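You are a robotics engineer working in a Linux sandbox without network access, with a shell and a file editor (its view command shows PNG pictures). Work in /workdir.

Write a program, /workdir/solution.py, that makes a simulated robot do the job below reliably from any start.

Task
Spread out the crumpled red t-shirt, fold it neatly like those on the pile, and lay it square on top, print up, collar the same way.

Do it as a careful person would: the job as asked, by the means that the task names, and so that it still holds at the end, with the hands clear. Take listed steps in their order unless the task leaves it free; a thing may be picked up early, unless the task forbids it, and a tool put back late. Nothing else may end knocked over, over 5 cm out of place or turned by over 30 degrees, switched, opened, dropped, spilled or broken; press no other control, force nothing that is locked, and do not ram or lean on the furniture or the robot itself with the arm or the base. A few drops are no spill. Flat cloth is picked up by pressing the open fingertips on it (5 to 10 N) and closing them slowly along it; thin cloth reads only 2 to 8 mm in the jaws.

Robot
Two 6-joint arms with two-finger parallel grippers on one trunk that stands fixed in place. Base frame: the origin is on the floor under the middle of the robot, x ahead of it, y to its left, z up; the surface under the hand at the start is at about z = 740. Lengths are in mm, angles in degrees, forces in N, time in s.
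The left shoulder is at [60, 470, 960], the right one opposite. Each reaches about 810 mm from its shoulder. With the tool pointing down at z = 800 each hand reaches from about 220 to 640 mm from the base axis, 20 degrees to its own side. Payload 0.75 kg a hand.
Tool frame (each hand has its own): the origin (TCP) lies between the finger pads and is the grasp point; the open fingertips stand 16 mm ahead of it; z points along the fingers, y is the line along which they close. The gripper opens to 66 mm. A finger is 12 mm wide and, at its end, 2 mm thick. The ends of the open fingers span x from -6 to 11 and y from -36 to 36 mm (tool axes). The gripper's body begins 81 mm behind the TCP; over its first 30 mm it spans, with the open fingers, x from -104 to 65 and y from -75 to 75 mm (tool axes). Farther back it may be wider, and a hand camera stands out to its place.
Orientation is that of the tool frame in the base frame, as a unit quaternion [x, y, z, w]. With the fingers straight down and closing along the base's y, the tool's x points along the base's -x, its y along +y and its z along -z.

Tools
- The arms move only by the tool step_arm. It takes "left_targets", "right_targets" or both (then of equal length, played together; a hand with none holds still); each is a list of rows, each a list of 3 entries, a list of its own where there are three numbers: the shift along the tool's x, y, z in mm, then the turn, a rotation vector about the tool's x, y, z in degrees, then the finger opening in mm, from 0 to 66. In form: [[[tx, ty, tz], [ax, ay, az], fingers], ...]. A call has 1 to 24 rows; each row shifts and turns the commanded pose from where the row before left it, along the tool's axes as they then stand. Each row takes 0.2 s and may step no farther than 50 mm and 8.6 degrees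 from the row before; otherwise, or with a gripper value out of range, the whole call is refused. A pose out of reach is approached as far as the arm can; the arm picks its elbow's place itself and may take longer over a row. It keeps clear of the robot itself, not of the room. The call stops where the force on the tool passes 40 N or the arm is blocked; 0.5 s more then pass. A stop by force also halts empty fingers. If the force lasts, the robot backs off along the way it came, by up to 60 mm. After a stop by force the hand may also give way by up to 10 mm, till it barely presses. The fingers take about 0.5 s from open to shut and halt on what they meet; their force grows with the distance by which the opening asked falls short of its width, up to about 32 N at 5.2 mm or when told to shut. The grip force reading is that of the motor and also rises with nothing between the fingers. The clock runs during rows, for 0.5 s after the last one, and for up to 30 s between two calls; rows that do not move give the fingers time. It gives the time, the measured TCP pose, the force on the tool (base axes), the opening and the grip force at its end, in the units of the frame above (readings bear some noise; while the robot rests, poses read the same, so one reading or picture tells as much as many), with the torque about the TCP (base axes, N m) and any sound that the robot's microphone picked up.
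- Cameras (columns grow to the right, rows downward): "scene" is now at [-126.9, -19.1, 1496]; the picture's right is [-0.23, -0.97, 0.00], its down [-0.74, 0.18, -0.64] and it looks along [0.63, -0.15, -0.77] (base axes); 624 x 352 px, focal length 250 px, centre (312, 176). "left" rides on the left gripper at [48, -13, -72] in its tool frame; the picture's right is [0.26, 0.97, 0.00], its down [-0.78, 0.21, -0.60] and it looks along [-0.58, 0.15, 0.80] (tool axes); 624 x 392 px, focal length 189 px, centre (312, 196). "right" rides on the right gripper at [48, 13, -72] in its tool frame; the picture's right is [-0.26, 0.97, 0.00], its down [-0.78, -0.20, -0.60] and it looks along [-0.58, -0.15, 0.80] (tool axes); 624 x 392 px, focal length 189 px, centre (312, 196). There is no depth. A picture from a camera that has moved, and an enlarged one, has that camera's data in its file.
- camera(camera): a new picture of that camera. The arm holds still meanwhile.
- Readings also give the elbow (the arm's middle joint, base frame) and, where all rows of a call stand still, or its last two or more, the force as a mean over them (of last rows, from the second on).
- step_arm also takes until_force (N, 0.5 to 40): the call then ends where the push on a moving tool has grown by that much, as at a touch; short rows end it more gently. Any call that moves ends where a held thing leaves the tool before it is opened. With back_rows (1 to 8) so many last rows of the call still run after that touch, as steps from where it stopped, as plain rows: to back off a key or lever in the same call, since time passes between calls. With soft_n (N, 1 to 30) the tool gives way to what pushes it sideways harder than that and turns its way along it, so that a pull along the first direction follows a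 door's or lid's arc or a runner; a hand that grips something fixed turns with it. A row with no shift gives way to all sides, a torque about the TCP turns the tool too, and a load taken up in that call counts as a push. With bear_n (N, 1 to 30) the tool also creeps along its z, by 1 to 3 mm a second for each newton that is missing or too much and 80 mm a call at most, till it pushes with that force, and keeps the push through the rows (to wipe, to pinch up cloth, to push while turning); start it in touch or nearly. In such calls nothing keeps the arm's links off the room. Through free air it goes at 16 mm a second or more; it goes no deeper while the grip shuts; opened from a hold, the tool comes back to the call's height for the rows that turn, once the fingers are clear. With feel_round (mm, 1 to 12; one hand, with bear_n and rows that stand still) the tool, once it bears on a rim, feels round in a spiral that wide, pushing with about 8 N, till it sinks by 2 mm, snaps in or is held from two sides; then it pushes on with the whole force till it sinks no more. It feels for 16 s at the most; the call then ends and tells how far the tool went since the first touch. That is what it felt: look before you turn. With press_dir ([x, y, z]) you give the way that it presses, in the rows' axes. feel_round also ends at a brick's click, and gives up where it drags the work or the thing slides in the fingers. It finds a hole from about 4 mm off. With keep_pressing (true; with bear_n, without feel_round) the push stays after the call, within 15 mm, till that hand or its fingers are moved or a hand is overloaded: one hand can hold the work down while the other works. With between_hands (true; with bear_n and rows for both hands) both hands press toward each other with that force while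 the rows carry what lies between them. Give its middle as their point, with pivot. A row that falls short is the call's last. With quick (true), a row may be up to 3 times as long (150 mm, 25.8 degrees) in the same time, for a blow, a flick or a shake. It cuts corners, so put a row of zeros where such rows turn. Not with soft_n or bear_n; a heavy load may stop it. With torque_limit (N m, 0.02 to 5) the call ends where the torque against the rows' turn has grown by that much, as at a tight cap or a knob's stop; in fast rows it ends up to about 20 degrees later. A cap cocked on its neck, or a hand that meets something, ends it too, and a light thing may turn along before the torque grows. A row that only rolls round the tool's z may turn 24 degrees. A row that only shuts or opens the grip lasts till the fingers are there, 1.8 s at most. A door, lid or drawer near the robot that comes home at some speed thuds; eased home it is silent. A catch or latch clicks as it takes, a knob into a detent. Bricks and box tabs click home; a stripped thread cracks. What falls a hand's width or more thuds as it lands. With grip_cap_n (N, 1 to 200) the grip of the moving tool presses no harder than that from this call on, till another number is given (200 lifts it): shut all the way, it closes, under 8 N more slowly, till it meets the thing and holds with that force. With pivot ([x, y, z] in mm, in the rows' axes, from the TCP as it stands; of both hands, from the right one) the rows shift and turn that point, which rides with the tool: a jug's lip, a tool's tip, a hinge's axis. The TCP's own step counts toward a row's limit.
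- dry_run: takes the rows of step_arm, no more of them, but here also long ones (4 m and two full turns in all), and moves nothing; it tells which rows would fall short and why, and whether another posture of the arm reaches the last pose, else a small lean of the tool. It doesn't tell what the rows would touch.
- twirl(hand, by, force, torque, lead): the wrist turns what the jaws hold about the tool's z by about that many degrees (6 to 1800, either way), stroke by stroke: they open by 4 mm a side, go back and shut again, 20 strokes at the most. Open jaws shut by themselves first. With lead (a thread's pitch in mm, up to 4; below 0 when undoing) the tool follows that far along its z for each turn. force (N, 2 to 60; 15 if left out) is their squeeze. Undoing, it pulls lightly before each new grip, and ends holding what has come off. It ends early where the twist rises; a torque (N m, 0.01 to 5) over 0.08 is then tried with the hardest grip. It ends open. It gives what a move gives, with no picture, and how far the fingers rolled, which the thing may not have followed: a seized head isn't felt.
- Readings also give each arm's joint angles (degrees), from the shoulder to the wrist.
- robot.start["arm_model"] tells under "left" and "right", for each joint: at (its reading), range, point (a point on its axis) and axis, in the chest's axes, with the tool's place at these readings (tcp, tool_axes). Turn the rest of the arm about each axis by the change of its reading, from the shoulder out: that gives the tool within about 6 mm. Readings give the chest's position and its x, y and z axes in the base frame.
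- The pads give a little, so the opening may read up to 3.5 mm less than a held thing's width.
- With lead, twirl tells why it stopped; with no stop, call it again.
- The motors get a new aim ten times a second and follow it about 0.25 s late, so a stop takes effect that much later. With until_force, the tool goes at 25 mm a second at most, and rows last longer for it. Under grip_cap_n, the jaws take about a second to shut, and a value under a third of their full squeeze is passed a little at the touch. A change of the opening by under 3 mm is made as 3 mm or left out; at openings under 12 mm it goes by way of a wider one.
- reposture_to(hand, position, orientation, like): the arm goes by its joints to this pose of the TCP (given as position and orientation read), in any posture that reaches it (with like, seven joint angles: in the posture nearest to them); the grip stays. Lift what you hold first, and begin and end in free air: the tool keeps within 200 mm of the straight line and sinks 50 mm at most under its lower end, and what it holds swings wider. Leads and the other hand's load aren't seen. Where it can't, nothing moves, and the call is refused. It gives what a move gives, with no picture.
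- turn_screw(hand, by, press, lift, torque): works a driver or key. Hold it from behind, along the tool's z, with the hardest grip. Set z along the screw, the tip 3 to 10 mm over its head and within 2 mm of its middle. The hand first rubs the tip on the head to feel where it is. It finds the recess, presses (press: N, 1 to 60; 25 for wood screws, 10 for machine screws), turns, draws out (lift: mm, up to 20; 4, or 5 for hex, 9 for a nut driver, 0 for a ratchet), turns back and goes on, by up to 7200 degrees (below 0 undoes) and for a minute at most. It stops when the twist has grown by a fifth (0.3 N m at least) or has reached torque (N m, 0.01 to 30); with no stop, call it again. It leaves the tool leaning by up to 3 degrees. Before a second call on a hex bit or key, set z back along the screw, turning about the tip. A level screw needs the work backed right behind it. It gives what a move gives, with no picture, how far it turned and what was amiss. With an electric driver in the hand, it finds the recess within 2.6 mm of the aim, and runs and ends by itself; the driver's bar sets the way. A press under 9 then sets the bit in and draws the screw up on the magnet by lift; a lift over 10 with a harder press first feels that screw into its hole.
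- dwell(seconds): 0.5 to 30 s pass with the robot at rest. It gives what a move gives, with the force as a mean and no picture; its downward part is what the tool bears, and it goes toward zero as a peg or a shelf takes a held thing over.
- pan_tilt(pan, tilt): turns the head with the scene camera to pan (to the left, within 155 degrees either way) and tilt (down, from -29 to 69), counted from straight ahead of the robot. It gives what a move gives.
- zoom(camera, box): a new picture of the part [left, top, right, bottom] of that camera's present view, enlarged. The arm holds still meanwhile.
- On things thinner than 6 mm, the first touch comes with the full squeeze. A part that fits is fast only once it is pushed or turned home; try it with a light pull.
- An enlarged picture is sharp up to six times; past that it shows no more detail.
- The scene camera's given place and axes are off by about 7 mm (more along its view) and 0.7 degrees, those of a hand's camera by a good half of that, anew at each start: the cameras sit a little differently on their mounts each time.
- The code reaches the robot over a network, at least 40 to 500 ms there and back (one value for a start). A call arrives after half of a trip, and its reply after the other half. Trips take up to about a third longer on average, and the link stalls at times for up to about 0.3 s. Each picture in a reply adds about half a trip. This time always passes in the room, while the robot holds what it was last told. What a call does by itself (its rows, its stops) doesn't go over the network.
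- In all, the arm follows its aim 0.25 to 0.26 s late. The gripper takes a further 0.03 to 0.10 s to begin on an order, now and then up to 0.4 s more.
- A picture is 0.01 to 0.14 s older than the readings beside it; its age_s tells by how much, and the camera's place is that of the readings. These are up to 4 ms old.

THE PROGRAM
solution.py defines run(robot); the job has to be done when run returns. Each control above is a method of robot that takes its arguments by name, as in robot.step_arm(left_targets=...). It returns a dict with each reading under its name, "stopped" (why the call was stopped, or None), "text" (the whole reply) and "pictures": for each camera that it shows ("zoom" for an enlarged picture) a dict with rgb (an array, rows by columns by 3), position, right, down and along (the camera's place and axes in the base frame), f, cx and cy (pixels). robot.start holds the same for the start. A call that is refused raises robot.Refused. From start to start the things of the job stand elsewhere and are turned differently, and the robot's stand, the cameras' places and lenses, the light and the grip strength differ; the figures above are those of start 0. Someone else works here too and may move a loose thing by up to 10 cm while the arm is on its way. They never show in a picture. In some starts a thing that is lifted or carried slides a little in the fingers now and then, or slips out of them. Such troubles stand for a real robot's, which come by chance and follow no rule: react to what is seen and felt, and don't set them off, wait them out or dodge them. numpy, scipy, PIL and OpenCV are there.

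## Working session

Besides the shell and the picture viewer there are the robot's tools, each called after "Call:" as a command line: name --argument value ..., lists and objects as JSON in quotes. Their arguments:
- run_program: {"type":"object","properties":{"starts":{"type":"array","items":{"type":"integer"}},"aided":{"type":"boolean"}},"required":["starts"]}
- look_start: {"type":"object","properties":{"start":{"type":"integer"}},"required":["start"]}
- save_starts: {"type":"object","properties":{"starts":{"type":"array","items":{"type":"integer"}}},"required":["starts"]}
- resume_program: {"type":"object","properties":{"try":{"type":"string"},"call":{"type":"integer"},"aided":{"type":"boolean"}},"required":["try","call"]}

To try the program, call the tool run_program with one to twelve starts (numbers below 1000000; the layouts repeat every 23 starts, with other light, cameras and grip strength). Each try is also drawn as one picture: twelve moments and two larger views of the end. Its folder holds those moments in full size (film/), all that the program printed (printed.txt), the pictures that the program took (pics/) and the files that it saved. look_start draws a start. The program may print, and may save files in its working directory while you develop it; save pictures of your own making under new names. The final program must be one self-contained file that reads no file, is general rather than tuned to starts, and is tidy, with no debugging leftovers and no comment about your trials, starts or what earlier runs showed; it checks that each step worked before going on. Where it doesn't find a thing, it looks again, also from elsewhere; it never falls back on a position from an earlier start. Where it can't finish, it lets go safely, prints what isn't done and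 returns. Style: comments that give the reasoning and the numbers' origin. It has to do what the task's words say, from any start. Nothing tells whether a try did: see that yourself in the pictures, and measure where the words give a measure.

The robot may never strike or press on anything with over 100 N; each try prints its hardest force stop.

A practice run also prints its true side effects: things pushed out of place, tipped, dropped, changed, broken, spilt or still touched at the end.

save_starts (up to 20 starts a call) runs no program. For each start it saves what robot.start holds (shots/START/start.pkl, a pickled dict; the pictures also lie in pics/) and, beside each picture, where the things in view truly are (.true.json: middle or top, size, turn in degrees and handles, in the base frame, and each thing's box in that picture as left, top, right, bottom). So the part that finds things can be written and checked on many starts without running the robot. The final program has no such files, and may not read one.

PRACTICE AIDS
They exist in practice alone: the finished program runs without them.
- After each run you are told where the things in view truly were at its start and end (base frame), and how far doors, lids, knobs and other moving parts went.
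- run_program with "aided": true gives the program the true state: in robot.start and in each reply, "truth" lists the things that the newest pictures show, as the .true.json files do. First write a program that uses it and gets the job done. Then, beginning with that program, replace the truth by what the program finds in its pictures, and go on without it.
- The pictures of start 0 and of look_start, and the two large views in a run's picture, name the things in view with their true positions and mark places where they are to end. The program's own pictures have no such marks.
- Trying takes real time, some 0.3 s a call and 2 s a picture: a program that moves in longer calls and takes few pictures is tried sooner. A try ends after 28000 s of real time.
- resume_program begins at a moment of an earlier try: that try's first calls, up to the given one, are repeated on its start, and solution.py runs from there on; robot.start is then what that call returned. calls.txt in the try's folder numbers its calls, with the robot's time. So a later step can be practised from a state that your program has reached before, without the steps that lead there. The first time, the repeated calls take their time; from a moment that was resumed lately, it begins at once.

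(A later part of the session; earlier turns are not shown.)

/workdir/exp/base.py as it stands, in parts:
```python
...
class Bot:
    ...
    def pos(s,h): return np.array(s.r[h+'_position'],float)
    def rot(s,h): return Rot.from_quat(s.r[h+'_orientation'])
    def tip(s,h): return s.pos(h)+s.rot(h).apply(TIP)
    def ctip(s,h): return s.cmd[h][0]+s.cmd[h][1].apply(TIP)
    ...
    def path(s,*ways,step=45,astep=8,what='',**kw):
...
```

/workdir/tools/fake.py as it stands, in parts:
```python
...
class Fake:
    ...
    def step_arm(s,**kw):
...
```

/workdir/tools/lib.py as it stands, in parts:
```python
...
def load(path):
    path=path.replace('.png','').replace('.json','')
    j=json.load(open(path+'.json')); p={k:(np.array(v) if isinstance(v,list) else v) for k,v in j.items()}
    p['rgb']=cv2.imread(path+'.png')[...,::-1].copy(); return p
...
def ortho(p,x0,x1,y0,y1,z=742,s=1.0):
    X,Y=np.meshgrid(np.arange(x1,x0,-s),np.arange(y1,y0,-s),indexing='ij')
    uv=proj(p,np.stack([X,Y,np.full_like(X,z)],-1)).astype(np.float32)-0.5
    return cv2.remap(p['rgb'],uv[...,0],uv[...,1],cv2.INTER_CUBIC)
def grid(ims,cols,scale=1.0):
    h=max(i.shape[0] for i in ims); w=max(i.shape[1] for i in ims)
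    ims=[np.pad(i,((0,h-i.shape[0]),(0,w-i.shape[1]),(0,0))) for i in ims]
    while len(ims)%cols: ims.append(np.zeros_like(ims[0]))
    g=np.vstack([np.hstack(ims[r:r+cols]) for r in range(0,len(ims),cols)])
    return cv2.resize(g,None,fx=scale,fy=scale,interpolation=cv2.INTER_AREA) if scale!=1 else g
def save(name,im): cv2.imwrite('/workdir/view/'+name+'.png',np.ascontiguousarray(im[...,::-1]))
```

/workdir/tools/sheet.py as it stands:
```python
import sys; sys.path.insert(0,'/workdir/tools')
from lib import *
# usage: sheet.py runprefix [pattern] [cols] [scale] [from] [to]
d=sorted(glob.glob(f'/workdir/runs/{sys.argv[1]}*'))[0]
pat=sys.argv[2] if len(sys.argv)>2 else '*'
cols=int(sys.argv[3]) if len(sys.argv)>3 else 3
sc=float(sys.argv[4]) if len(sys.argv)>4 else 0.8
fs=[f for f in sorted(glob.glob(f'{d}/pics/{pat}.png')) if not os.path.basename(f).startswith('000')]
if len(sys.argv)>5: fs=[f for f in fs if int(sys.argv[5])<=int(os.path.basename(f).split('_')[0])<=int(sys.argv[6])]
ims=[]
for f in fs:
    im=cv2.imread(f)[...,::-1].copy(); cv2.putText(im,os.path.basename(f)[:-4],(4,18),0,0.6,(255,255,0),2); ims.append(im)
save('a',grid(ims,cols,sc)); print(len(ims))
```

Call:
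run_program --starts '[0,1,2,3,4,7]' --aided true

```text
start 0: the program ran to its end; ended at 170 s after 70 calls; force stops 0; side effects: none; picture: runs/010_start0/film.png
truly, at the start (base frame, mm): small red t-shirt middle [394.0, 42.0, 753.0], its own corners (two of the hem, then the upper outer ends) [[438.0, 176.0, 757.0], [318.0, 35.0, 741.0], [571.0, 74.0, 744.0], [424.0, 3.0, 756.0]], the middle of its top edge [422.0, 15.0, 750.0], 35% lying open; folded green t-shirt middle [370.0, -381.0, 792.0], turned -90.0 degrees; folded cream t-shirt middle [378.0, -375.0, 771.0], turned -89.0 degrees; folded green t-shirt middle [370.0, -383.0, 750.0], turned -91.0 degrees
truly, at the end (base frame, mm): small red t-shirt middle [381.0, -394.0, 810.0], its own corners (two of the hem, then the upper outer ends) [[541.0, -419.0, 749.0], [528.0, -423.0, 745.0], [276.0, -352.0, 850.0], [256.0, -367.0, 824.0]], the middle of its top edge [411.0, -417.0, 829.0], 27% lying open; folded green t-shirt middle [370.0, -381.0, 792.0], turned -90.0 degrees; folded cream t-shirt middle [378.0, -375.0, 771.0], turned -89.0 degrees; folded green t-shirt middle [370.0, -383.0, 750.0], turned -91.0 degrees; low laundry basket middle [640.0, 470.0, 777.0], turned -87.0 degrees
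p 2.6 7 
46 t=112.7 real=14 side | l [557, 88, 760] lag[2, -1, 8] Fz3 gap 2.3 11 
47 t=116.2 real=19 park | l [303, 417, 976] lag[3, -3, -4] Fz1 gap 40.3 0 
48 t=118.8 real=17 side | r [553, 0, 761] lag[1, 3, 9] Fz3 gap 2.6 7 
49 t=122.7 real=16 park | r [303, -418, 978] lag[3, 2, -2] Fz1 gap 39.5 0 
   pic 50 [[570, 96, 763], [567, -10, 758], [309, 60, 793], [294, 34, 776]] neck [408, 45, 746] open 0.4 top 804.0
51 t=126.0 real=4 hover | l [422, 117, 790] lag[0, 1, 5] Fz3 gap 50.3 0 | r [418, -23, 790] lag[0, -3, 5] Fz2 gap 49.4 0 
   pic 52 [[570, 96, 763], [567, -10, 758], [309, 60, 793], [294, 34, 776]] neck [408, 45, 746] open 0.4 top 804.0
   pic 53 [[570, 96, 763], [567, -10, 758], [309, 60, 793], [294, 34, 776]] neck [408, 45, 746] open 0.4 top 804.0
54 t=128.0 real=10 down | l [426, 112, 747] lag[3, -3, 14] Fz12 gap 50.0 0 | r [422, -14, 753] lag[4, 3, 20] Fz15 gap 49.8 0 
55 t=135.1 real=116 close | l [427, 111, 747] lag[4, -4, 11] Fz8 gap 3.8 32 | r [420, -13, 753] lag[2, 5, 11] Fz6 gap 4.6 8 
56 t=139.4 real=82 half | l [579, 114, 774] lag[-4, -2, 4] Fz3 gap 3.7 32 | r [580, -19, 774] lag[-3, 1, 4] Fz4 gap 3.5 5 
   pic 57 [[538, 67, 741], [533, 7, 741], [459, 42, 805], [443, 47, 781]] neck [563, 53, 757] open 0.18 top 813.0
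58 t=148.2 real=84 park | l [303, 418, 977] lag[3, -2, -3] Fz2 gap 39.7 0 | r [302, -418, 978] lag[2, 2, -2] Fz2 gap 40.6 0 
   pic 59 [[537, 66, 741], [530, 6, 741], [451, 48, 795], [434, 48, 767]] neck [561, 49, 759] open 0.2 top 808.0
60 t=151.8 real=7 hover | r [460, 45, 790] lag[-1, -2, 5] Fz2 gap 66.0 0 
   pic 61 [[537, 66, 741], [530, 6, 741], [451, 50, 791], [434, 47, 767]] neck [561, 49, 759] open 0.2 top 800.0
62 t=153.5 real=21 down | r [468, 54, 757] lag[6, 5, 24] Fz13 gap 65.8 0 
63 t=156.4 real=44 close | r [468, 52, 759] lag[6, 2, 13] Fz7 gap 8.5 32 
64 t=158.9 real=29 up | r [561, 49, 1036] lag[0, 2, -24] Fz-4 gap 8.2 32 
   pic 65 [[618, 26, 785], [585, 49, 742], [565, 32, 1067], [555, 48, 1040]] neck [559, 90, 893] open 0.1 top 1067.0
66 t=162.2 real=32 over | r [464, -377, 1052] lag[4, 4, -8] Fz2 gap 8.2 33 
   pic 67 [[543, -417, 770], [517, -414, 765], [470, -350, 1080], [461, -374, 1058]] neck [476, -411, 908] open 0.1 top 1090.0
68 t=165.6 real=35 down | r [280, -379, 819] lag[5, 2, 7] Fz6 gap 8.2 32 
69 t=169.5 real=27 park | r [247, -598, 995] lag[-3, 2, -5] Fz-4 gap 50.0 0 
   pic 70 [[541, -419, 749], [528, -423, 745], [276, -352, 850], [256, -367, 824]] neck [411, -417, 829] open 0.27 top 853.0

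start 1: the program ran to its end; ended at 152 s after 63 calls; force stops 0; side effects: holiday tee is still touched; picture: runs/010_start1/film.png
truly, at the start (base frame, mm): small red t-shirt middle [411.0, 7.0, 753.0], its own corners (two of the hem, then the upper outer ends) [[411.0, 148.0, 757.0], [341.0, -23.0, 741.0], [570.0, 91.0, 744.0], [451.0, -21.0, 756.0]], the middle of its top edge [446.0, -10.0, 750.0], 34% lying open; folded green t-shirt middle [420.0, -381.0, 792.0], turned -90.0 degrees; folded cream t-shirt middle [428.0, -375.0, 771.0], turned -89.0 degrees; folded green t-shirt middle [420.0, -383.0, 750.0], turned -91.0 degrees
truly, at the end (base frame, mm): small red t-shirt middle [495.0, 20.0, 757.0], its own corners (two of the hem, then the upper outer ends) [[397.0, 90.0, 743.0], [484.0, -79.0, 741.0], [377.0, -134.0, 741.0], [513.0, 41.0, 814.0]], the middle of its top edge [539.0, 30.0, 762.0], 32% lying open; folded cream t-shirt middle [428.0, -375.0, 771.0], turned -89.0 degrees; folded green t-shirt middle [420.0, -383.0, 750.0], turned -91.0 degrees; folded green t-shirt middle [420.0, -381.0, 792.0], turned -90.0 degrees
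48, 8, 749], [362, 44, 805]] neck [389, 31, 755] open 0.49 top 809.0
41 t=92.0 real=5 hover | l [524, 194, 789] lag[-3, 1, 4] Fz1 gap 35.6 0 | r [558, -90, 786] lag[-3, -1, 1] Fz1 gap 36.4 0 
   pic 42 [[576, 216, 751], [553, -99, 742], [248, 8, 749], [362, 44, 805]] neck [389, 31, 755] open 0.49 top 809.0
   pic 43 [[576, 216, 751], [553, -99, 742], [248, 8, 749], [362, 44, 805]] neck [389, 31, 755] open 0.49 top 809.0
44 t=94.8 real=7 down | l [530, 191, 744] lag[0, 0, 9] Fz8 gap 35.6 0 | r [563, -86, 747] lag[-1, 3, 10] Fz7 gap 36.0 0 
45 t=107.0 real=72 close | l [532, 186, 743] lag[2, -5, 9] Fz10 gap 4.3 10 | r [564, -84, 746] lag[0, 5, 7] Fz7 gap 1.4 33 
46 t=109.6 real=17 side | l [540, 95, 759] lag[1, -2, 7] Fz3 gap 4.0 9 
47 t=113.2 real=24 park | l [302, 417, 978] lag[2, -3, -2] Fz1 gap 40.0 0 
48 t=115.8 real=12 side | r [550, 10, 760] lag[1, 4, 8] Fz2 gap 1.4 33 
49 t=120.3 real=13 park | r [304, -418, 977] lag[4, 2, -3] Fz2 gap 40.3 0 
   pic 50 [[599, 78, 749], [532, -19, 754], [248, 8, 748], [367, 45, 805]] neck [392, 33, 755] open 0.42 top 809.0
51 t=124.1 real=4 hover | l [392, 106, 791] lag[-3, 4, 6] Fz3 gap 49.7 0 | r [408, -35, 789] lag[-4, -2, 4] Fz3 gap 50.4 0 
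   pic 52 [[599, 78, 749], [532, -19, 754], [248, 8, 748], [367, 45, 805]] neck [392, 33, 755] open 0.42 top 809.0
   pic 53 [[599, 78, 749], [532, -19, 754], [248, 8, 748], [367, 45, 805]] neck [392, 33, 755] open 0.42 top 809.0
54 t=127.2 real=13 down | l [402, 94, 750] lag[3, -4, 18] Fz15 gap 50.0 1 | r [416, -24, 749] lag[0, 7, 15] Fz13 gap 50.0 0 
55 t=135.2 real=68 close | l [402, 95, 749] lag[2, -4, 11] Fz9 gap 6.8 12 | r [417, -24, 749] lag[0, 7, 10] Fz7 gap 4.3 8 
56 t=139.7 real=70 half | l [571, 101, 773] lag[-3, -1, 3] Fz4 gap 6.5 12 | r [569, -32, 771] lag[-5, 2, 1] Fz4 gap 3.6 6 
   pic 57 [[415, 90, 750], [497, -78, 742], [379, -120, 741], [531, 47, 815]] neck [559, 32, 764] open 0.3 top 815.0
58 t=144.2 real=43 park | l [304, 417, 979] lag[4, -3, -1] Fz2 gap 39.6 0 | r [303, -417, 978] lag[3, 3, -2] Fz2 gap 39.6 0 
   pic 59 [[415, 90, 749], [496, -78, 742], [379, -120, 741], [529, 46, 815]] neck [558, 32, 764] open 0.31 top 815.0
60 t=148.0 real=5 hover | r [397, 19, 786] lag[-2, -3, 1] Fz1 gap 65.5 0 
   pic 61 [[415, 90, 749], [496, -78, 742], [379, -120, 741], [529, 46, 815]] neck [558, 32, 764] open 0.31 top 815.0
62 t=149.9 real=5 down | r [401, 24, 745] lag[0, -2, 9] Fz7 gap 65.5 0 
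63 t=151.8 real=23 close | r [402, 26, 743] lag[1, 0, 6] Fz5 gap 0.0 26

start 2: the program ran to its end; ended at 28 s after 13 calls; force stops 0; side effects: holiday tee is still touched; picture: runs/010_start2/film.png
truly, at the start (base frame, mm): small red t-shirt middle [389.0, 67.0, 753.0], its own corners (two of the hem, then the upper outer ends) [[416.0, 205.0, 757.0], [314.0, 52.0, 741.0], [561.0, 118.0, 744.0], [422.0, 32.0, 756.0]], the middle of its top edge [419.0, 43.0, 750.0], 34% lying open; folded green t-shirt middle [420.0, -281.0, 792.0], turned -90.0 degrees; folded cream t-shirt middle [428.0, -275.0, 771.0], turned -89.0 degrees; folded green t-shirt middle [420.0, -283.0, 750.0], turned -91.0 degrees
truly, at the end (base frame, mm): small red t-shirt middle [376.0, 174.0, 849.0], its own corners (two of the hem, then the upper outer ends) [[376.0, 221.0, 1130.0], [355.0, 252.0, 820.0], [498.0, 129.0, 741.0], [369.0, 136.0, 776.0]], the middle of its top edge [352.0, 97.0, 742.0], 20% lying open; folded cream t-shirt middle [428.0, -275.0, 771.0], turned -89.0 degrees; folded green t-shirt middle [420.0, -281.0, 792.0], turned -90.0 degrees; folded green t-shirt middle [420.0, -283.0, 750.0], turned -91.0 degrees
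   pic 0 [[416, 205, 757], [314, 52, 741], [561, 118, 744], [422, 32, 756]] neck [419, 43, 750] open 0.34 top 788.0
2 t=4.1 real=5 park | l [301, 417, 978] lag[1, -3, -2] Fz3 gap 40.0 0 | r [299, -417, 977] lag[-1, 3, -3] Fz2 gap 40.0 0 
   pic 3 [[416, 205, 757], [314, 52, 741], [561, 118, 744], [422, 32, 756]] neck [419, 43, 750] open 0.34 top 788.0
   pic 4 [[416, 205, 757], [314, 52, 741], [561, 118, 744], [422, 32, 756]] neck [419, 43, 750] open 0.34 top 788.0
5 t=7.7 real=7 hover | l [413, 198, 787] lag[-1, 2, 2] Fz2 gap 36.0 0 
   pic 6 [[416, 205, 757], [314, 52, 741], [561, 118, 744], [422, 32, 756]] neck [419, 43, 750] open 0.34 top 788.0
7 t=9.5 real=18 down | l [416, 194, 744] lag[1, 1, 8] Fz13 gap 36.0 0 
8 t=16.4 real=160 close | l [418, 189, 744] lag[3, -3, 8] Fz10 gap 3.6 8 
9 t=20.1 real=114 hang | l [378, 3, 1297] lag[-2, 3, -3] Fz-10 gap 2.6 5 
   pic 10 [[367, 16, 1306], [381, 42, 1012], [463, 2, 804], [325, -63, 973]] neck [329, -13, 872] open 0.12 top 1318.0
11 t=23.3 real=64 trail | l [379, 218, 1115] lag[-1, -2, 5] Fz3 gap 2.6 5 
   pic 12 [[376, 220, 1131], [354, 251, 821], [498, 129, 741], [368, 135, 777]] neck [352, 97, 742] open 0.2 top 1131.0
   !! no reach right [498. 143. 740.]
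   !! slack right [493. 137. 833.]
   !! slack right [493. 137. 798.]
13 t=27.5 real=76 hover | r [494, 130, 823] lag[-4, -13, 38] Fz2 gap 36.0 0 
     ['right hand out of reach, approached as far as the arm can: row 14 (row 14: joint 2 at its end (1 is at the shoulder); short by 12.0 mm and 1.0 degrees)']
   !! short [[54.1, 71.0, 0.0, 21.6, -0.3, 46.8, 0.7]]

start 3: the program ran to its end; ended at 98 s after 45 calls; force stops 0; side effects: holiday tee is still touched; picture: runs/010_start3/film.png
truly, at the start (base frame, mm): small red t-shirt middle [413.0, 23.0, 753.0], its own corners (two of the hem, then the upper outer ends) [[463.0, 155.0, 757.0], [337.0, 20.0, 741.0], [591.0, 46.0, 744.0], [441.0, -17.0, 756.0]], the middle of its top edge [440.0, -5.0, 750.0], 35% lying open; folded green t-shirt middle [370.0, -331.0, 792.0], turned -90.0 degrees; folded cream t-shirt middle [378.0, -325.0, 771.0], turned -89.0 degrees; folded green t-shirt middle [370.0, -333.0, 750.0], turned -91.0 degrees
truly, at the end (base frame, mm): small red t-shirt middle [382.0, 20.0, 755.0], its own corners (two of the hem, then the upper outer ends) [[593.0, 130.0, 759.0], [530.0, -98.0, 751.0], [233.0, 7.0, 754.0], [325.0, 26.0, 782.0]], the middle of its top edge [387.0, 21.0, 757.0], 45% lying open; folded cream t-shirt middle [378.0, -325.0, 771.0], turned -89.0 degrees; folded green t-shirt middle [370.0, -331.0, 792.0], turned -90.0 degrees; folded green t-shirt middle [370.0, -333.0, 750.0], turned -91.0 degrees; low laundry basket middle [640.0, 520.0, 777.0], turned -87.0 degrees; gift tray leaflet middle [926.0, 280.0, 873.0], turned 90.0 degrees
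5 down | l [497, 161, 743] lag[2, 0, 7] Fz9 gap 36.4 0 
24 t=53.8 real=82 close | l [499, 159, 742] lag[4, -2, 7] Fz9 gap 3.1 3 
25 t=57.1 real=35 tee | l [601, 257, 1138] lag[1, -5, -22] Fz-3 gap 2.9 3 | r [602, -159, 1136] lag[2, 3, -24] Fz-4 gap 4.2 6 
   pic 26 [[611, 203, 808], [585, -105, 827], [593, -165, 1129], [603, 257, 1142]] neck [649, 30, 1053] open 0.19 top 1155.0
27 t=60.7 real=30 lay | l [306, 261, 761] lag[6, -1, 6] Fz3 gap 2.9 3 | r [306, -157, 763] lag[6, 5, 8] Fz4 gap 4.2 5 
   pic 28 [[588, 184, 745], [532, -104, 752], [298, -172, 763], [305, 259, 757]] neck [386, 27, 768] open 0.63 top 791.0
29 t=64.4 real=25 park | l [298, 419, 973] lag[-2, -1, -7] Fz-5 gap 39.8 0 | r [298, -419, 972] lag[-2, 1, -8] Fz-6 gap 40.3 0 
   pic 30 [[588, 184, 745], [532, -104, 752], [285, -174, 758], [308, 257, 752]] neck [388, 30, 762] open 0.65 top 770.0
31 t=67.2 real=4 hover | l [343, 234, 792] lag[4, 0, 7] Fz3 gap 35.9 0 | r [312, -147, 793] lag[-2, 0, 8] Fz2 gap 36.1 0 
   pic 32 [[588, 184, 745], [532, -104, 752], [285, -174, 758], [308, 257, 752]] neck [388, 30, 762] open 0.65 top 770.0
   pic 33 [[588, 184, 745], [532, -104, 752], [285, -174, 758], [308, 257, 752]] neck [388, 30, 762] open 0.65 top 770.0
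34 t=69.1 real=6 down | l [344, 230, 743] lag[8, -4, 12] Fz19 gap 35.9 0 | r [316, -142, 744] lag[1, 6, 14] Fz12 gap 35.9 0 
35 t=76.2 real=54 close | l [345, 226, 743] lag[9, -8, 13] Fz17 gap 6.2 6 | r [317, -139, 744] lag[2, 9, 14] Fz10 gap 2.1 20 
36 t=79.3 real=26 sleeve | l [353, 1, 763] lag[0, 3, 3] Fz3 gap 4.9 4 
37 t=83.0 real=28 park | l [301, 416, 977] lag[1, -4, -3] Fz0 gap 40.0 0 
38 t=85.9 real=26 sleeve | r [304, 19, 767] lag[0, -2, 7] Fz4 gap 1.8 21 
39 t=90.5 real=22 park | r [299, -419, 976] lag[-1, 1, -4] Fz-1 gap 39.8 0 
   pic 40 [[590, 136, 758], [533, -104, 752], [233, 7, 754], [325, 26, 782]] neck [387, 21, 759] open 0.45 top 790.0
41 t=93.7 real=5 hover | l [525, 181, 789] lag[-2, 1, 4] Fz2 gap 35.9 0 | r [542, -106, 791] lag[-2, -3, 6] Fz2 gap 35.9 0 
   pic 42 [[590, 136, 758], [533, -104, 752], [233, 7, 754], [325, 26, 782]] neck [387, 21, 759] open 0.45 top 790.0
   pic 43 [[590, 136, 758], [533, -104, 752], [233, 7, 754], [325, 26, 782]] neck [387, 21, 759] open 0.45 top 790.0
44 t=95.6 real=5 down | l [527, 180, 741] lag[-1, 0, 7] Fz8 gap 36.4 1 | r [546, -100, 745] lag[1, 1, 13] Fz8 gap 35.6 0 
45 t=97.5 real=10 close | l [531, 182, 740] lag[3, 3, 9] Fz12 gap 0.0 16 | r [546, -97, 745] lag[1, 4, 12] Fz6 gap 1.3 22

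start 4: the program ran to its end; ended at 80 s after 37 calls; force stops 0; side effects: holiday tee is still touched; picture: runs/010_start4/film.png
truly, at the start (base frame, mm): small red t-shirt middle [407.0, 172.0, 753.0], its own corners (two of the hem, then the upper outer ends) [[501.0, 277.0, 757.0], [335.0, 197.0, 741.0], [582.0, 128.0, 744.0], [418.0, 124.0, 756.0]], the middle of its top edge [422.0, 135.0, 750.0], 35% lying open; folded green t-shirt middle [420.0, -281.0, 792.0], turned -90.0 degrees; folded cream t-shirt middle [428.0, -275.0, 771.0], turned -89.0 degrees; folded green t-shirt middle [420.0, -283.0, 750.0], turned -91.0 degrees
truly, at the end (base frame, mm): small red t-shirt middle [377.0, -6.0, 753.0], its own corners (two of the hem, then the upper outer ends) [[586.0, 134.0, 757.0], [532.0, -133.0, 742.0], [311.0, -159.0, 747.0], [329.0, 1.0, 776.0]], the middle of its top edge [369.0, 8.0, 762.0], 48% lying open; folded cream t-shirt middle [428.0, -275.0, 771.0], turned -89.0 degrees; folded green t-shirt middle [420.0, -283.0, 750.0], turned -91.0 degrees; folded green t-shirt middle [420.0, -281.0, 792.0], turned -90.0 degrees
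ap 2.6 33 | r [602, -164, 1104] lag[2, 6, -26] Fz-5 gap 3.5 33 
   pic 18 [[590, 305, 1148], [637, 110, 939], [595, -169, 1094], [578, 179, 824]] neck [593, -65, 910] open 0.18 top 1148.0
19 t=39.5 real=92 lay | l [298, 419, 969] lag[-2, -1, -11] Fz-6 gap 40.6 0 | r [302, -167, 827] lag[2, 3, 7] Fz3 gap 3.5 33 
   pic 20 [[312, 269, 743], [436, 75, 747], [301, -180, 824], [498, 158, 741]] neck [438, -100, 742] open 0.53 top 844.0
21 t=42.2 real=57 hover | l [485, 150, 789] lag[-2, 1, 4] Fz2 gap 35.4 0 
   pic 22 [[312, 269, 743], [436, 75, 747], [300, -180, 824], [498, 158, 741]] neck [438, -100, 742] open 0.53 top 844.0
23 t=43.5 real=21 down | l [489, 147, 744] lag[-1, -2, 9] Fz10 gap 35.4 0 
24 t=45.7 real=28 close | l [490, 145, 744] lag[0, -3, 9] Fz9 gap 2.0 33 
25 t=49.0 real=44 tee | l [603, 261, 1133] lag[3, -1, -27] Fz-5 gap 2.0 33 | r [604, -158, 1137] lag[4, 4, -23] Fz-1 gap 3.5 33 
   pic 26 [[612, 177, 799], [599, -124, 850], [601, -163, 1128], [605, 261, 1131]] neck [623, 31, 1054] open 0.17 top 1153.0
27 t=52.5 real=37 lay | l [306, 259, 761] lag[6, -3, 6] Fz4 gap 2.0 33 | r [302, -160, 763] lag[2, 2, 8] Fz3 gap 3.5 33 
   pic 28 [[587, 175, 746], [532, -132, 743], [302, -168, 757], [307, 259, 758]] neck [371, 23, 756] open 0.63 top 776.0
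29 t=60.0 real=40 park | l [295, 419, 973] lag[-5, -1, -7] Fz-7 gap 40.0 0 | r [296, -419, 969] lag[-4, 1, -11] Fz-5 gap 40.3 0 
   pic 30 [[583, 178, 746], [532, -133, 742], [308, -168, 749], [307, 257, 755]] neck [372, 19, 758] open 0.63 top 781.0
31 t=62.3 real=4 hover | l [320, 245, 794] lag[3, 0, 9] Fz4 gap 36.0 0 | r [317, -156, 793] lag[-1, 0, 8] Fz2 gap 36.5 0 
   pic 32 [[583, 178, 746], [532, -133, 742], [308, -168, 749], [307, 257, 755]] neck [372, 19, 758] open 0.63 top 781.0
   pic 33 [[583, 178, 746], [532, -133, 742], [308, -168, 749], [307, 257, 755]] neck [372, 19, 758] open 0.63 top 781.0
34 t=63.7 real=6 down | l [324, 240, 744] lag[9, -5, 15] Fz24 gap 35.4 0 | r [322, -150, 744] lag[4, 6, 14] Fz13 gap 36.5 0 
35 t=75.1 real=85 close | l [324, 235, 744] lag[10, -10, 15] Fz25 gap 4.9 7 | r [324, -148, 744] lag[5, 8, 14] Fz14 gap 2.9 8 
36 t=78.4 real=29 sleeve | l [330, -34, 772] lag[8, -1, 12] Fz14 gap 1.7 33 
37 t=79.6 real=9 park | l [333, -30, 772] lag[33, -450, -208] Fz4 gap 24.1 0 
     ['left hand out of reach, approached as far as the arm can: row 2 (row 2: the arm would meet the other arm; short by 11.0 mm and 0.0 degrees)']
   !! short [[61.3, 56.4, 0.0, 50.8, -0.7, 72.4, 61.5]]

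start 7: the program ran to its end; ended at 28 s after 15 calls; force stops 0; side effects: holiday tee is still touched; picture: runs/010_start7/film.png
truly, at the start (base frame, mm): small red t-shirt middle [475.0, 78.0, 753.0], its own corners (two of the hem, then the upper outer ends) [[500.0, 216.0, 757.0], [401.0, 60.0, 741.0], [646.0, 132.0, 744.0], [509.0, 43.0, 756.0]], the middle of its top edge [507.0, 54.0, 750.0], 34% lying open; folded green t-shirt middle [470.0, -331.0, 792.0], turned -90.0 degrees; folded cream t-shirt middle [478.0, -325.0, 771.0], turned -89.0 degrees; folded green t-shirt middle [470.0, -333.0, 750.0], turned -91.0 degrees
truly, at the end (base frame, mm): small red t-shirt middle [386.0, 176.0, 845.0], its own corners (two of the hem, then the upper outer ends) [[377.0, 221.0, 1115.0], [295.0, 223.0, 827.0], [504.0, 94.0, 741.0], [407.0, 123.0, 776.0]], the middle of its top edge [344.0, 125.0, 743.0], 20% lying open; folded cream t-shirt middle [478.0, -325.0, 771.0], turned -89.0 degrees; folded green t-shirt middle [470.0, -333.0, 750.0], turned -91.0 degrees; folded green t-shirt middle [470.0, -331.0, 792.0], turned -90.0 degrees
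   pic 0 [[500, 216, 757], [401, 60, 741], [646, 132, 744], [509, 43, 756]] neck [507, 54, 750] open 0.34 top 788.0
2 t=3.8 real=5 park | l [302, 417, 978] lag[2, -3, -2] Fz2 gap 40.0 0 | r [298, -418, 980] lag[-2, 2, 0] Fz2 gap 40.0 0 
   pic 3 [[500, 216, 757], [401, 60, 741], [646, 132, 744], [509, 43, 756]] neck [507, 54, 750] open 0.34 top 788.0
   pic 4 [[500, 216, 757], [401, 60, 741], [646, 132, 744], [509, 43, 756]] neck [507, 54, 750] open 0.34 top 788.0
5 t=7.1 real=7 hover | l [496, 207, 790] lag[-2, 1, 5] Fz2 gap 36.0 0 
   pic 6 [[500, 216, 757], [401, 60, 741], [646, 132, 744], [509, 43, 756]] neck [507, 54, 750] open 0.34 top 788.0
7 t=8.8 real=20 down | l [501, 204, 744] lag[1, -2, 11] Fz11 gap 36.0 0 
8 t=15.6 real=190 close | l [503, 198, 744] lag[3, -7, 11] Fz9 gap 3.2 6 
9 t=19.3 real=115 hang | l [379, 5, 1299] lag[-1, 5, -1] Fz-10 gap 2.9 3 
   pic 10 [[375, 7, 1301], [289, 17, 1020], [439, -15, 797], [340, -72, 967]] neck [357, -5, 866] open 0.11 top 1314.0
11 t=22.3 real=55 trail | l [381, 218, 1116] lag[1, -2, 6] Fz3 gap 2.9 3 
   pic 12 [[377, 220, 1117], [304, 263, 827], [503, 93, 741], [407, 122, 777]] neck [344, 125, 743] open 0.21 top 1127.0
   !! no reach right [503. 107. 740.]
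13 t=26.4 real=78 hover | r [503, 106, 789] lag[0, -1, 4] Fz4 gap 36.0 0 
   pic 14 [[377, 221, 1116], [296, 226, 827], [503, 93, 741], [407, 123, 776]] neck [344, 125, 743] open 0.21 top 1126.0
   !! slack right [498. 101. 747.]
15 t=28.2 real=26 down | r [503, 107, 749] lag[0, -1, 15] Fz4 gap 36.0 0 
     ['right hand out of reach, approached as far as the arm can: row 3 (row 3: joint 2 at its end (1 is at the shoulder); short by 10.0 mm and 0.0 degrees)']
   !! short [[52.5, 70.2, 0.0, 38.1, -0.3, 29.9, 0.5]]
```

```bash
cd /workdir; ls runs
```

```text
002_start1
004_start0
005_start0
006_start0
006_start1
006_start2
007_start0
008_start0
009_start0
010_start0
010_start1
010_start2
010_start3
010_start4
010_start7
```

```bash
cd /workdir
python3 tools/sheet.py 010_start0 '*zoom' 4 0.75
```

```text
15
```

View /workdir/view/a.png

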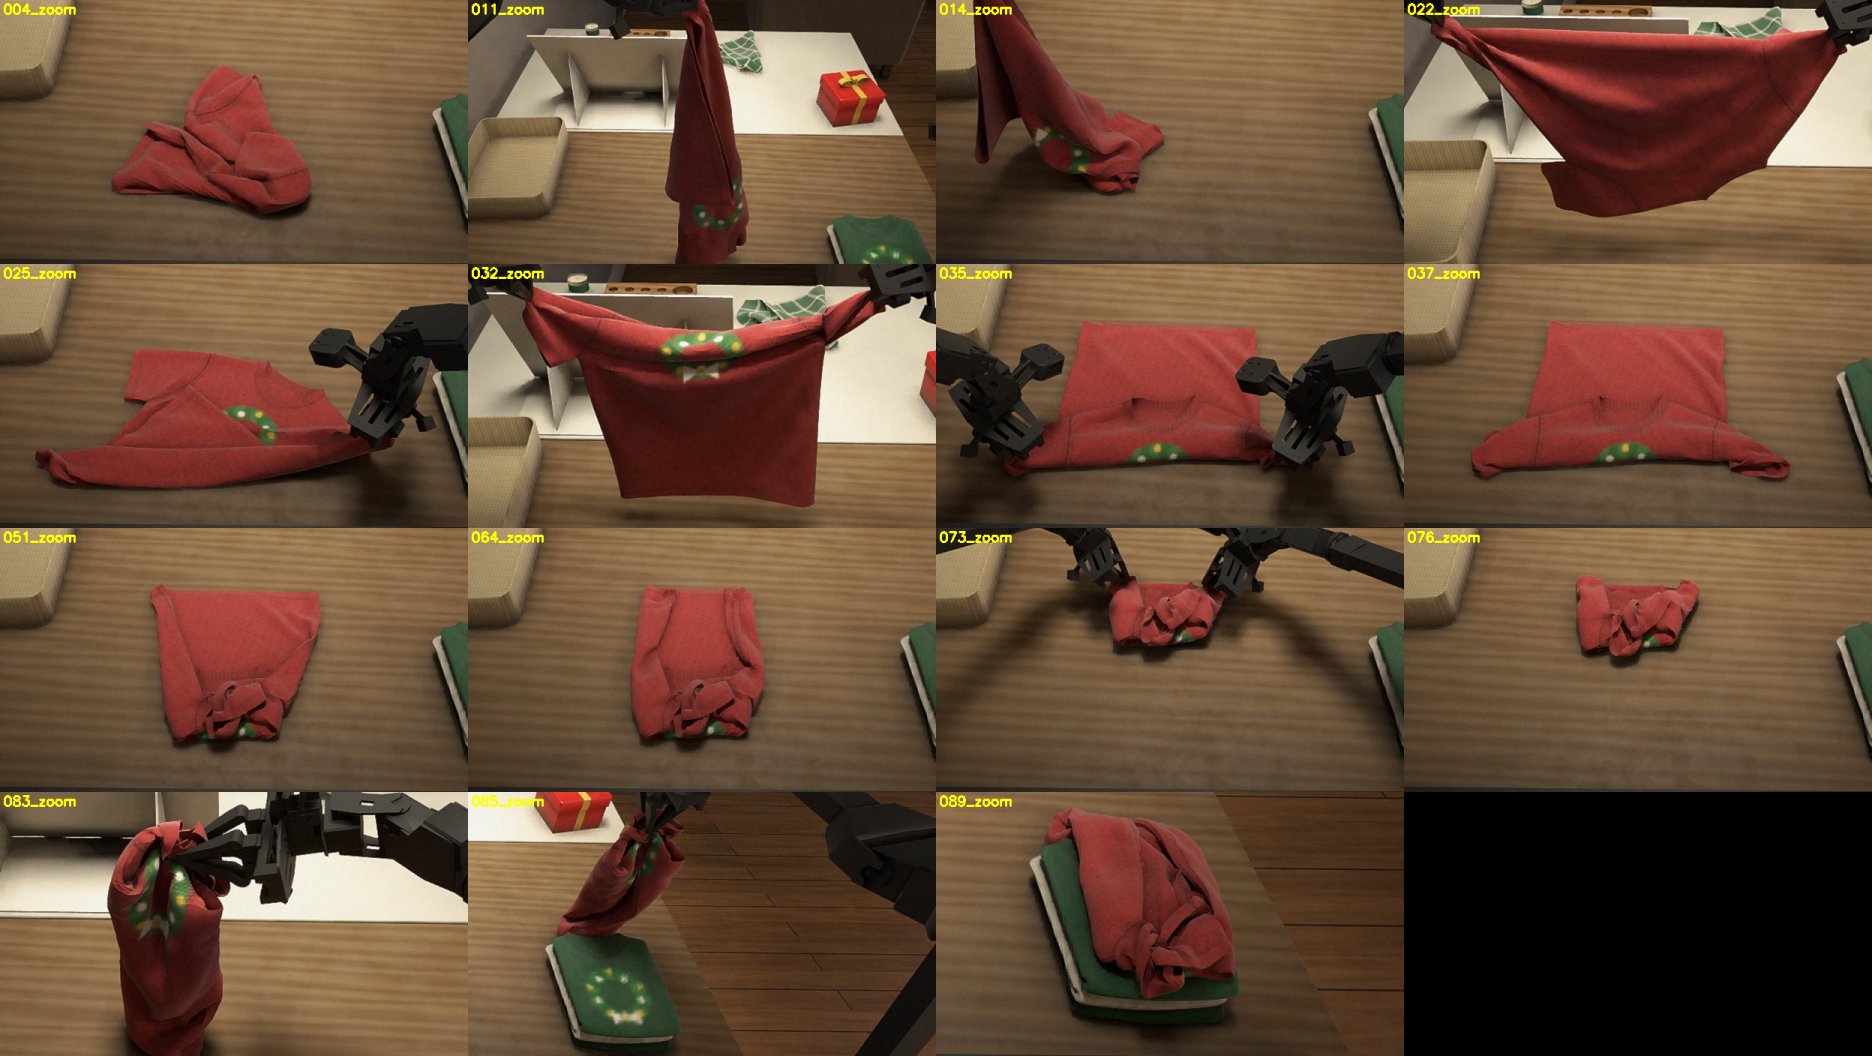

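```bash
cd /workdir
cat > tools/orth.py <<'E'
import sys; sys.path.insert(0,'/workdir/tools')
from lib import *
def gridded(p,x0=220,x1=740,y0=-260,y1=380,z=743,s=1.0,label=''):
    o=ortho(p,x0,x1,y0,y1,z,s).copy()
    for x in range(-1000,1000,50):
        for y in range(-1000,1000,50):
            c=(int((y1-y)/s),int((x1-x)/s)); cv2.circle(o,c,2 if x%100==0 and y%100==0 else 1,(0,255,255),-1)
            if x==int(np.ceil(x0/100+.2))*100 and y%100==0: cv2.putText(o,str(y),(c[0]-12,o.shape[0]-3),0,.4,(255,255,255),1)
            if y==0 and x%100==0: cv2.putText(o,str(x),(1,c[1]+4),0,.4,(255,255,255),1)
    cv2.putText(o,label,(30,14),0,.5,(255,255,0),1)
    return o
if __name__=='__main__':
    s=float(sys.argv[1]); cols=int(sys.argv[2])
    save('a',grid([gridded(load(glob.glob('/workdir/runs/'+a.replace(':','*/pics/')+'*.png')[0]),s=s,label=a) for a in sys.argv[3:]],cols))
E
ls runs/010_start[134]/pics | grep zoom.png | tr '\n' ' '; grep -A1 " lay " runs/010_start[0134]/printed.txt | grep pic; python3 tools/orth.py 0.8 2 010_start0:025 010_start0:037
```

```text
004_zoom.png 012_zoom.png 015_zoom.png 023_zoom.png 026_zoom.png 034_zoom.png 036_zoom.png 039_zoom.png 053_zoom.png 067_zoom.png 076_zoom.png 079_zoom.png 004_zoom.png 011_zoom.png 014_zoom.png 022_zoom.png 025_zoom.png 032_zoom.png 035_zoom.png 037_zoom.png 051_zoom.png 004_zoom.png 011_zoom.png 014_zoom.png 021_zoom.png 024_zoom.png 031_zoom.png 034_zoom.png 037_zoom.png runs/010_start0/printed.txt-   pic 20 [[310, 318, 761], [443, 106, 747], [297, -185, 825], [522, 197, 741]] neck [465, -57, 742] open 0.55 top 835.0
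runs/010_start0/printed.txt-   pic 28 [[583, 196, 742], [573, -111, 742], [300, -176, 765], [304, 262, 759]] neck [415, 48, 753] open 0.63 top 777.0
runs/010_start1/printed.txt-   pic 20 [[309, 310, 742], [491, 87, 746], [299, -178, 823], [526, 189, 741]] neck [458, -66, 742] open 0.56 top 836.0
runs/010_start1/printed.txt-   pic 28 [[585, 208, 742], [553, -99, 742], [301, -170, 761], [313, 252, 756]] neck [397, 34, 765] open 0.64 top 778.0
runs/010_start3/printed.txt-   pic 20 [[324, 305, 751], [452, 106, 750], [295, -184, 825], [505, 172, 741]] neck [439, -81, 742] open 0.52 top 841.0
runs/010_start3/printed.txt-   pic 28 [[588, 184, 745], [532, -104, 752], [298, -172, 763], [305, 259, 757]] neck [386, 27, 768] open 0.63 top 791.0
runs/010_start4/printed.txt-   pic 20 [[312, 269, 743], [436, 75, 747], [301, -180, 824], [498, 158, 741]] neck [438, -100, 742] open 0.53 top 844.0
runs/010_start4/printed.txt-   pic 28 [[587, 175, 746], [532, -132, 743], [302, -168, 757], [307, 259, 758]] neck [371, 23, 756] open 0.63 top 776.0
```

View /workdir/view/a.png

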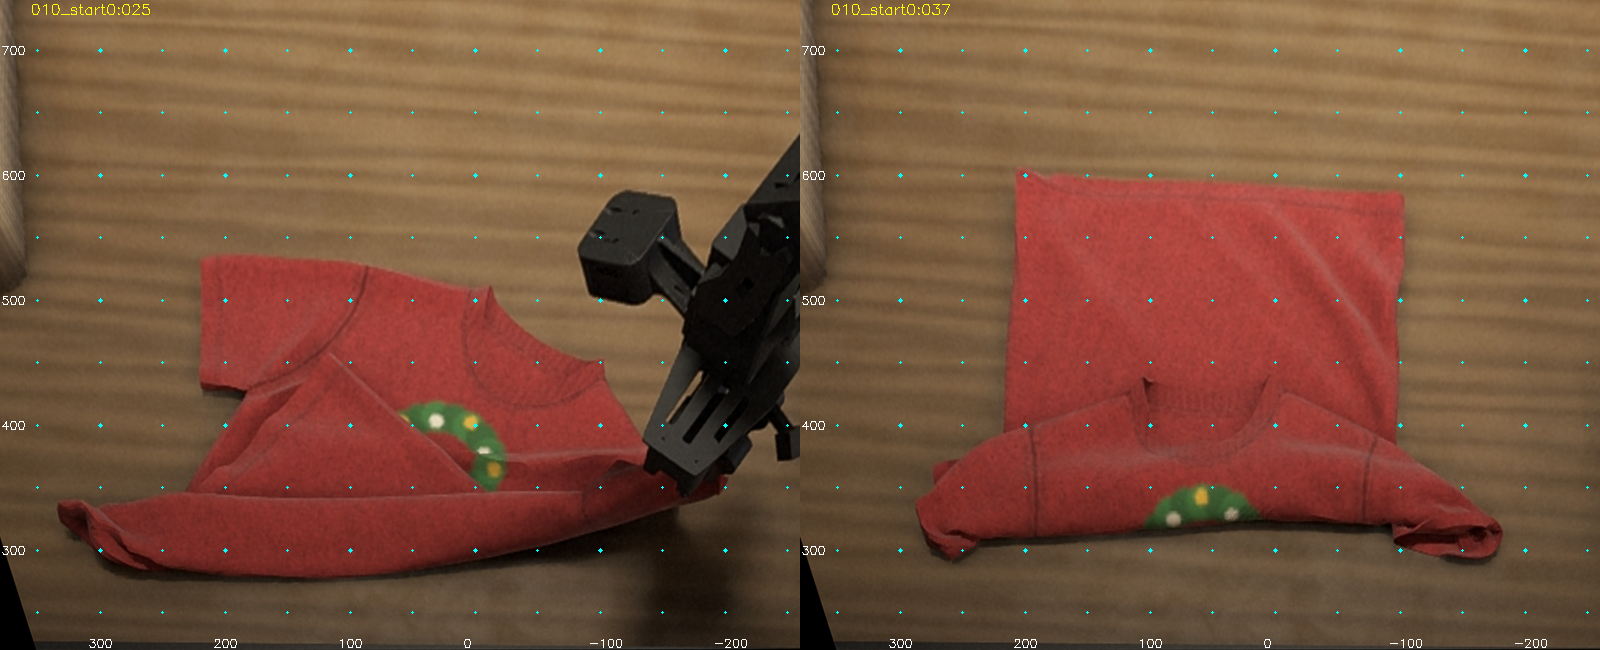

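```bash
cd /workdir
python3 - <<'E'
import re,glob
for f in sorted(glob.glob('/workdir/runs/010*/printed.txt')):
    L=[l for l in open(f) if re.match(r'\d+ t=',l)]
    for a,b in zip(L,L[1:]):
        if ' close ' in b:
            t=lambda l: float(re.search(r't=([\d.]+)',l)[1])
            print(f[18:24],round(t(b)-t(a),1),re.findall(r'Fz(-?\d+)',a),re.findall(r'([lr]) \[.*?(\d+)\] lag.*?Fz(-?\d+) gap ([\d.]+) (\d+)',b))
E
python3 tools/orth.py 1.4 4 010_start1:015 010_start3:014 010_start4:014 010_start7:014 010_start1:026 010_start3:025 010_start4:024 010_start0:064
```

```text
start0 11.3 ['10'] [('l', '743', '13', '4.6', '6')]
start0 6.5 ['8'] [('r', '746', '6', '3.2', '7')]
start0 7.0 ['9'] [('l', '743', '9', '3.7', '5')]
start0 6.9 ['18', '10'] [('l', '743', '18', '5.0', '10'), ('r', '743', '9', '2.4', '6')]
start0 11.3 ['8', '8'] [('l', '744', '7', '2.3', '12'), ('r', '744', '8', '2.6', '7')]
start0 7.1 ['12', '15'] [('l', '747', '8', '3.8', '32'), ('r', '753', '6', '4.6', '8')]
start0 2.9 ['13'] [('r', '759', '7', '8.5', '32')]
start1 7.1 ['9'] [('l', '744', '8', '4.0', '3')]
start1 2.5 ['9'] [('r', '752', '5', '2.9', '33')]
start1 2.4 ['8'] [('l', '743', '6', '1.8', '33')]
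start1 7.1 ['12', '13'] [('l', '744', '12', '4.3', '7'), ('r', '744', '13', '1.4', '33')]
start1 12.2 ['8', '7'] [('l', '743', '10', '4.3', '10'), ('r', '746', '7', '1.4', '33')]
start1 8.0 ['15', '13'] [('l', '749', '9', '6.8', '12'), ('r', '749', '7', '4.3', '8')]
start1 1.9 ['7'] [('r', '743', '5', '0.0', '26')]
start2 6.9 ['13'] [('l', '744', '10', '3.6', '8')]
start3 2.5 ['5'] [('l', '742', '12', '2.6', '21')]
start3 11.5 ['9'] [('r', '748', '6', '4.4', '6')]
start3 6.9 ['9'] [('l', '742', '9', '3.1', '3')]
start3 7.1 ['19', '12'] [('l', '743', '17', '6.2', '6'), ('r', '744', '10', '2.1', '20')]
start3 1.9 ['8', '8'] [('l', '740', '12', '0.0', '16'), ('r', '745', '6', '1.3', '22')]
start4 11.2 ['9'] [('l', '743', '10', '4.3', '6')]
start4 2.2 ['8'] [('r', '745', '6', '3.5', '34')]
start4 2.2 ['10'] [('l', '744', '9', '2.0', '33')]
start4 11.4 ['24', '13'] [('l', '744', '25', '4.9', '7'), ('r', '744', '14', '2.9', '8')]
start7 6.8 ['11'] [('l', '744', '9', '3.2', '6')]
```

View /workdir/view/a.png

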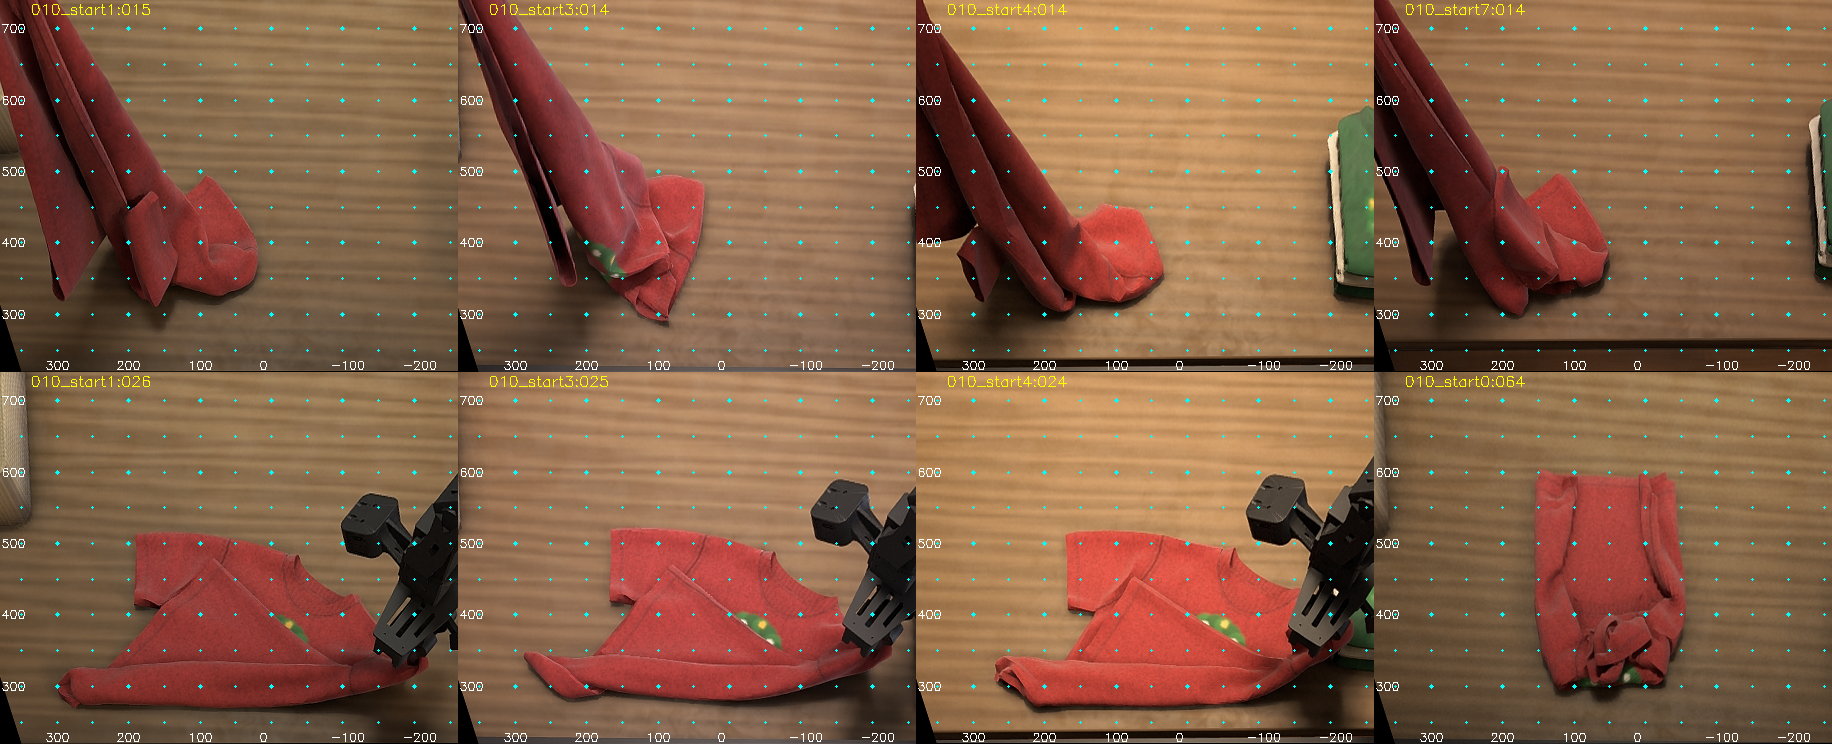

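```bash
cd /workdir; cat > exp/e6.py <<'E'
def run(robot):
    b=Bot(robot); L='left'; b.g[L]=36; b.cmd[L]=(b.pos(L)-[0,0,8],b.rot(L))
    def rows(gs,d=0,**kw):
        t=b.r['clock']; b.r=robot.step_arm(left_targets=[[[d*(-1)**i,0,0],[0,0,0],g] for i,g in enumerate(gs)],**kw); b.g[L]=gs[-1]
        print(gs,d,kw,round(b.r['clock']-t,1),b.r['left_finger_gap'],b.r['left_grip_force'],b.r['left_contact_force'][2],[l for l in b.r['text'].split('\n') if not l.startswith(('left_','right_','chest','head','clock','left joints','right joints'))])
    def again(dx,dy):
        p=b.ctip(L)
        b.r=robot.step_arm(left_targets=[[[0,0,-25],[0,0,0],40],[[-dx,dy,0],[0,0,0],36],[[0,0,25],[0,0,0],36]])
    rows([24,13,0,0],1); rows([0,0],1); rows([0])
    again(-20,-10); rows([0]); rows([0])
    again(-20,-10); rows([0,0,0,0],1); rows([0,0],1)
E
cat exp/base.py exp/e6.py > solution.py
```

```text
(no output)
```

Call:
resume_program --try "010_start7" --call 7 --aided true

```text
start 7: the program ran to its end; ended at 20 s after 9 calls; force stops 0; side effects: holiday tee is still touched; picture: runs/011_start7/film.png
truly, at the start (base frame, mm): small red t-shirt middle [475.0, 78.0, 753.0], its own corners (two of the hem, then the upper outer ends) [[500.0, 216.0, 757.0], [401.0, 60.0, 741.0], [646.0, 132.0, 744.0], [509.0, 43.0, 756.0]], the middle of its top edge [507.0, 54.0, 750.0], 34% lying open; folded green t-shirt middle [470.0, -331.0, 792.0], turned -90.0 degrees; folded cream t-shirt middle [478.0, -325.0, 771.0], turned -89.0 degrees; folded green t-shirt middle [470.0, -333.0, 750.0], turned -91.0 degrees
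truly, at the end (base frame, mm): small red t-shirt middle [469.0, 79.0, 753.0], its own corners (two of the hem, then the upper outer ends) [[457.0, 203.0, 742.0], [398.0, 55.0, 741.0], [637.0, 145.0, 743.0], [508.0, 44.0, 756.0]], the middle of its top edge [504.0, 56.0, 750.0], 33% lying open; folded green t-shirt middle [470.0, -331.0, 792.0], turned -90.0 degrees; folded cream t-shirt middle [478.0, -325.0, 771.0], turned -89.0 degrees; folded green t-shirt middle [470.0, -333.0, 750.0], turned -91.0 degrees; low laundry basket middle [740.0, 520.0, 777.0], turned -87.0 degrees
   pic 0 [[500, 211, 748], [401, 60, 741], [646, 132, 744], [509, 43, 755]] neck [507, 54, 750] open 0.34 top 788.0
[24, 13, 0, 0] 1 {} 1.6 4.3 3.5 10.1 []
[0, 0] 1 {} 1.1 4.3 4.0 10.8 []
[0] 0 {} 1.0 4.3 3.7 11.0 []
[0] 0 {} 1.2 3.2 30.8 11.5 []
[0] 0 {} 0.9 3.2 31.6 10.2 []
[0, 0, 0, 0] 1 {} 1.7 3.2 31.3 13.6 []
[0, 0] 1 {} 1.1 3.2 31.4 13.8 []
```

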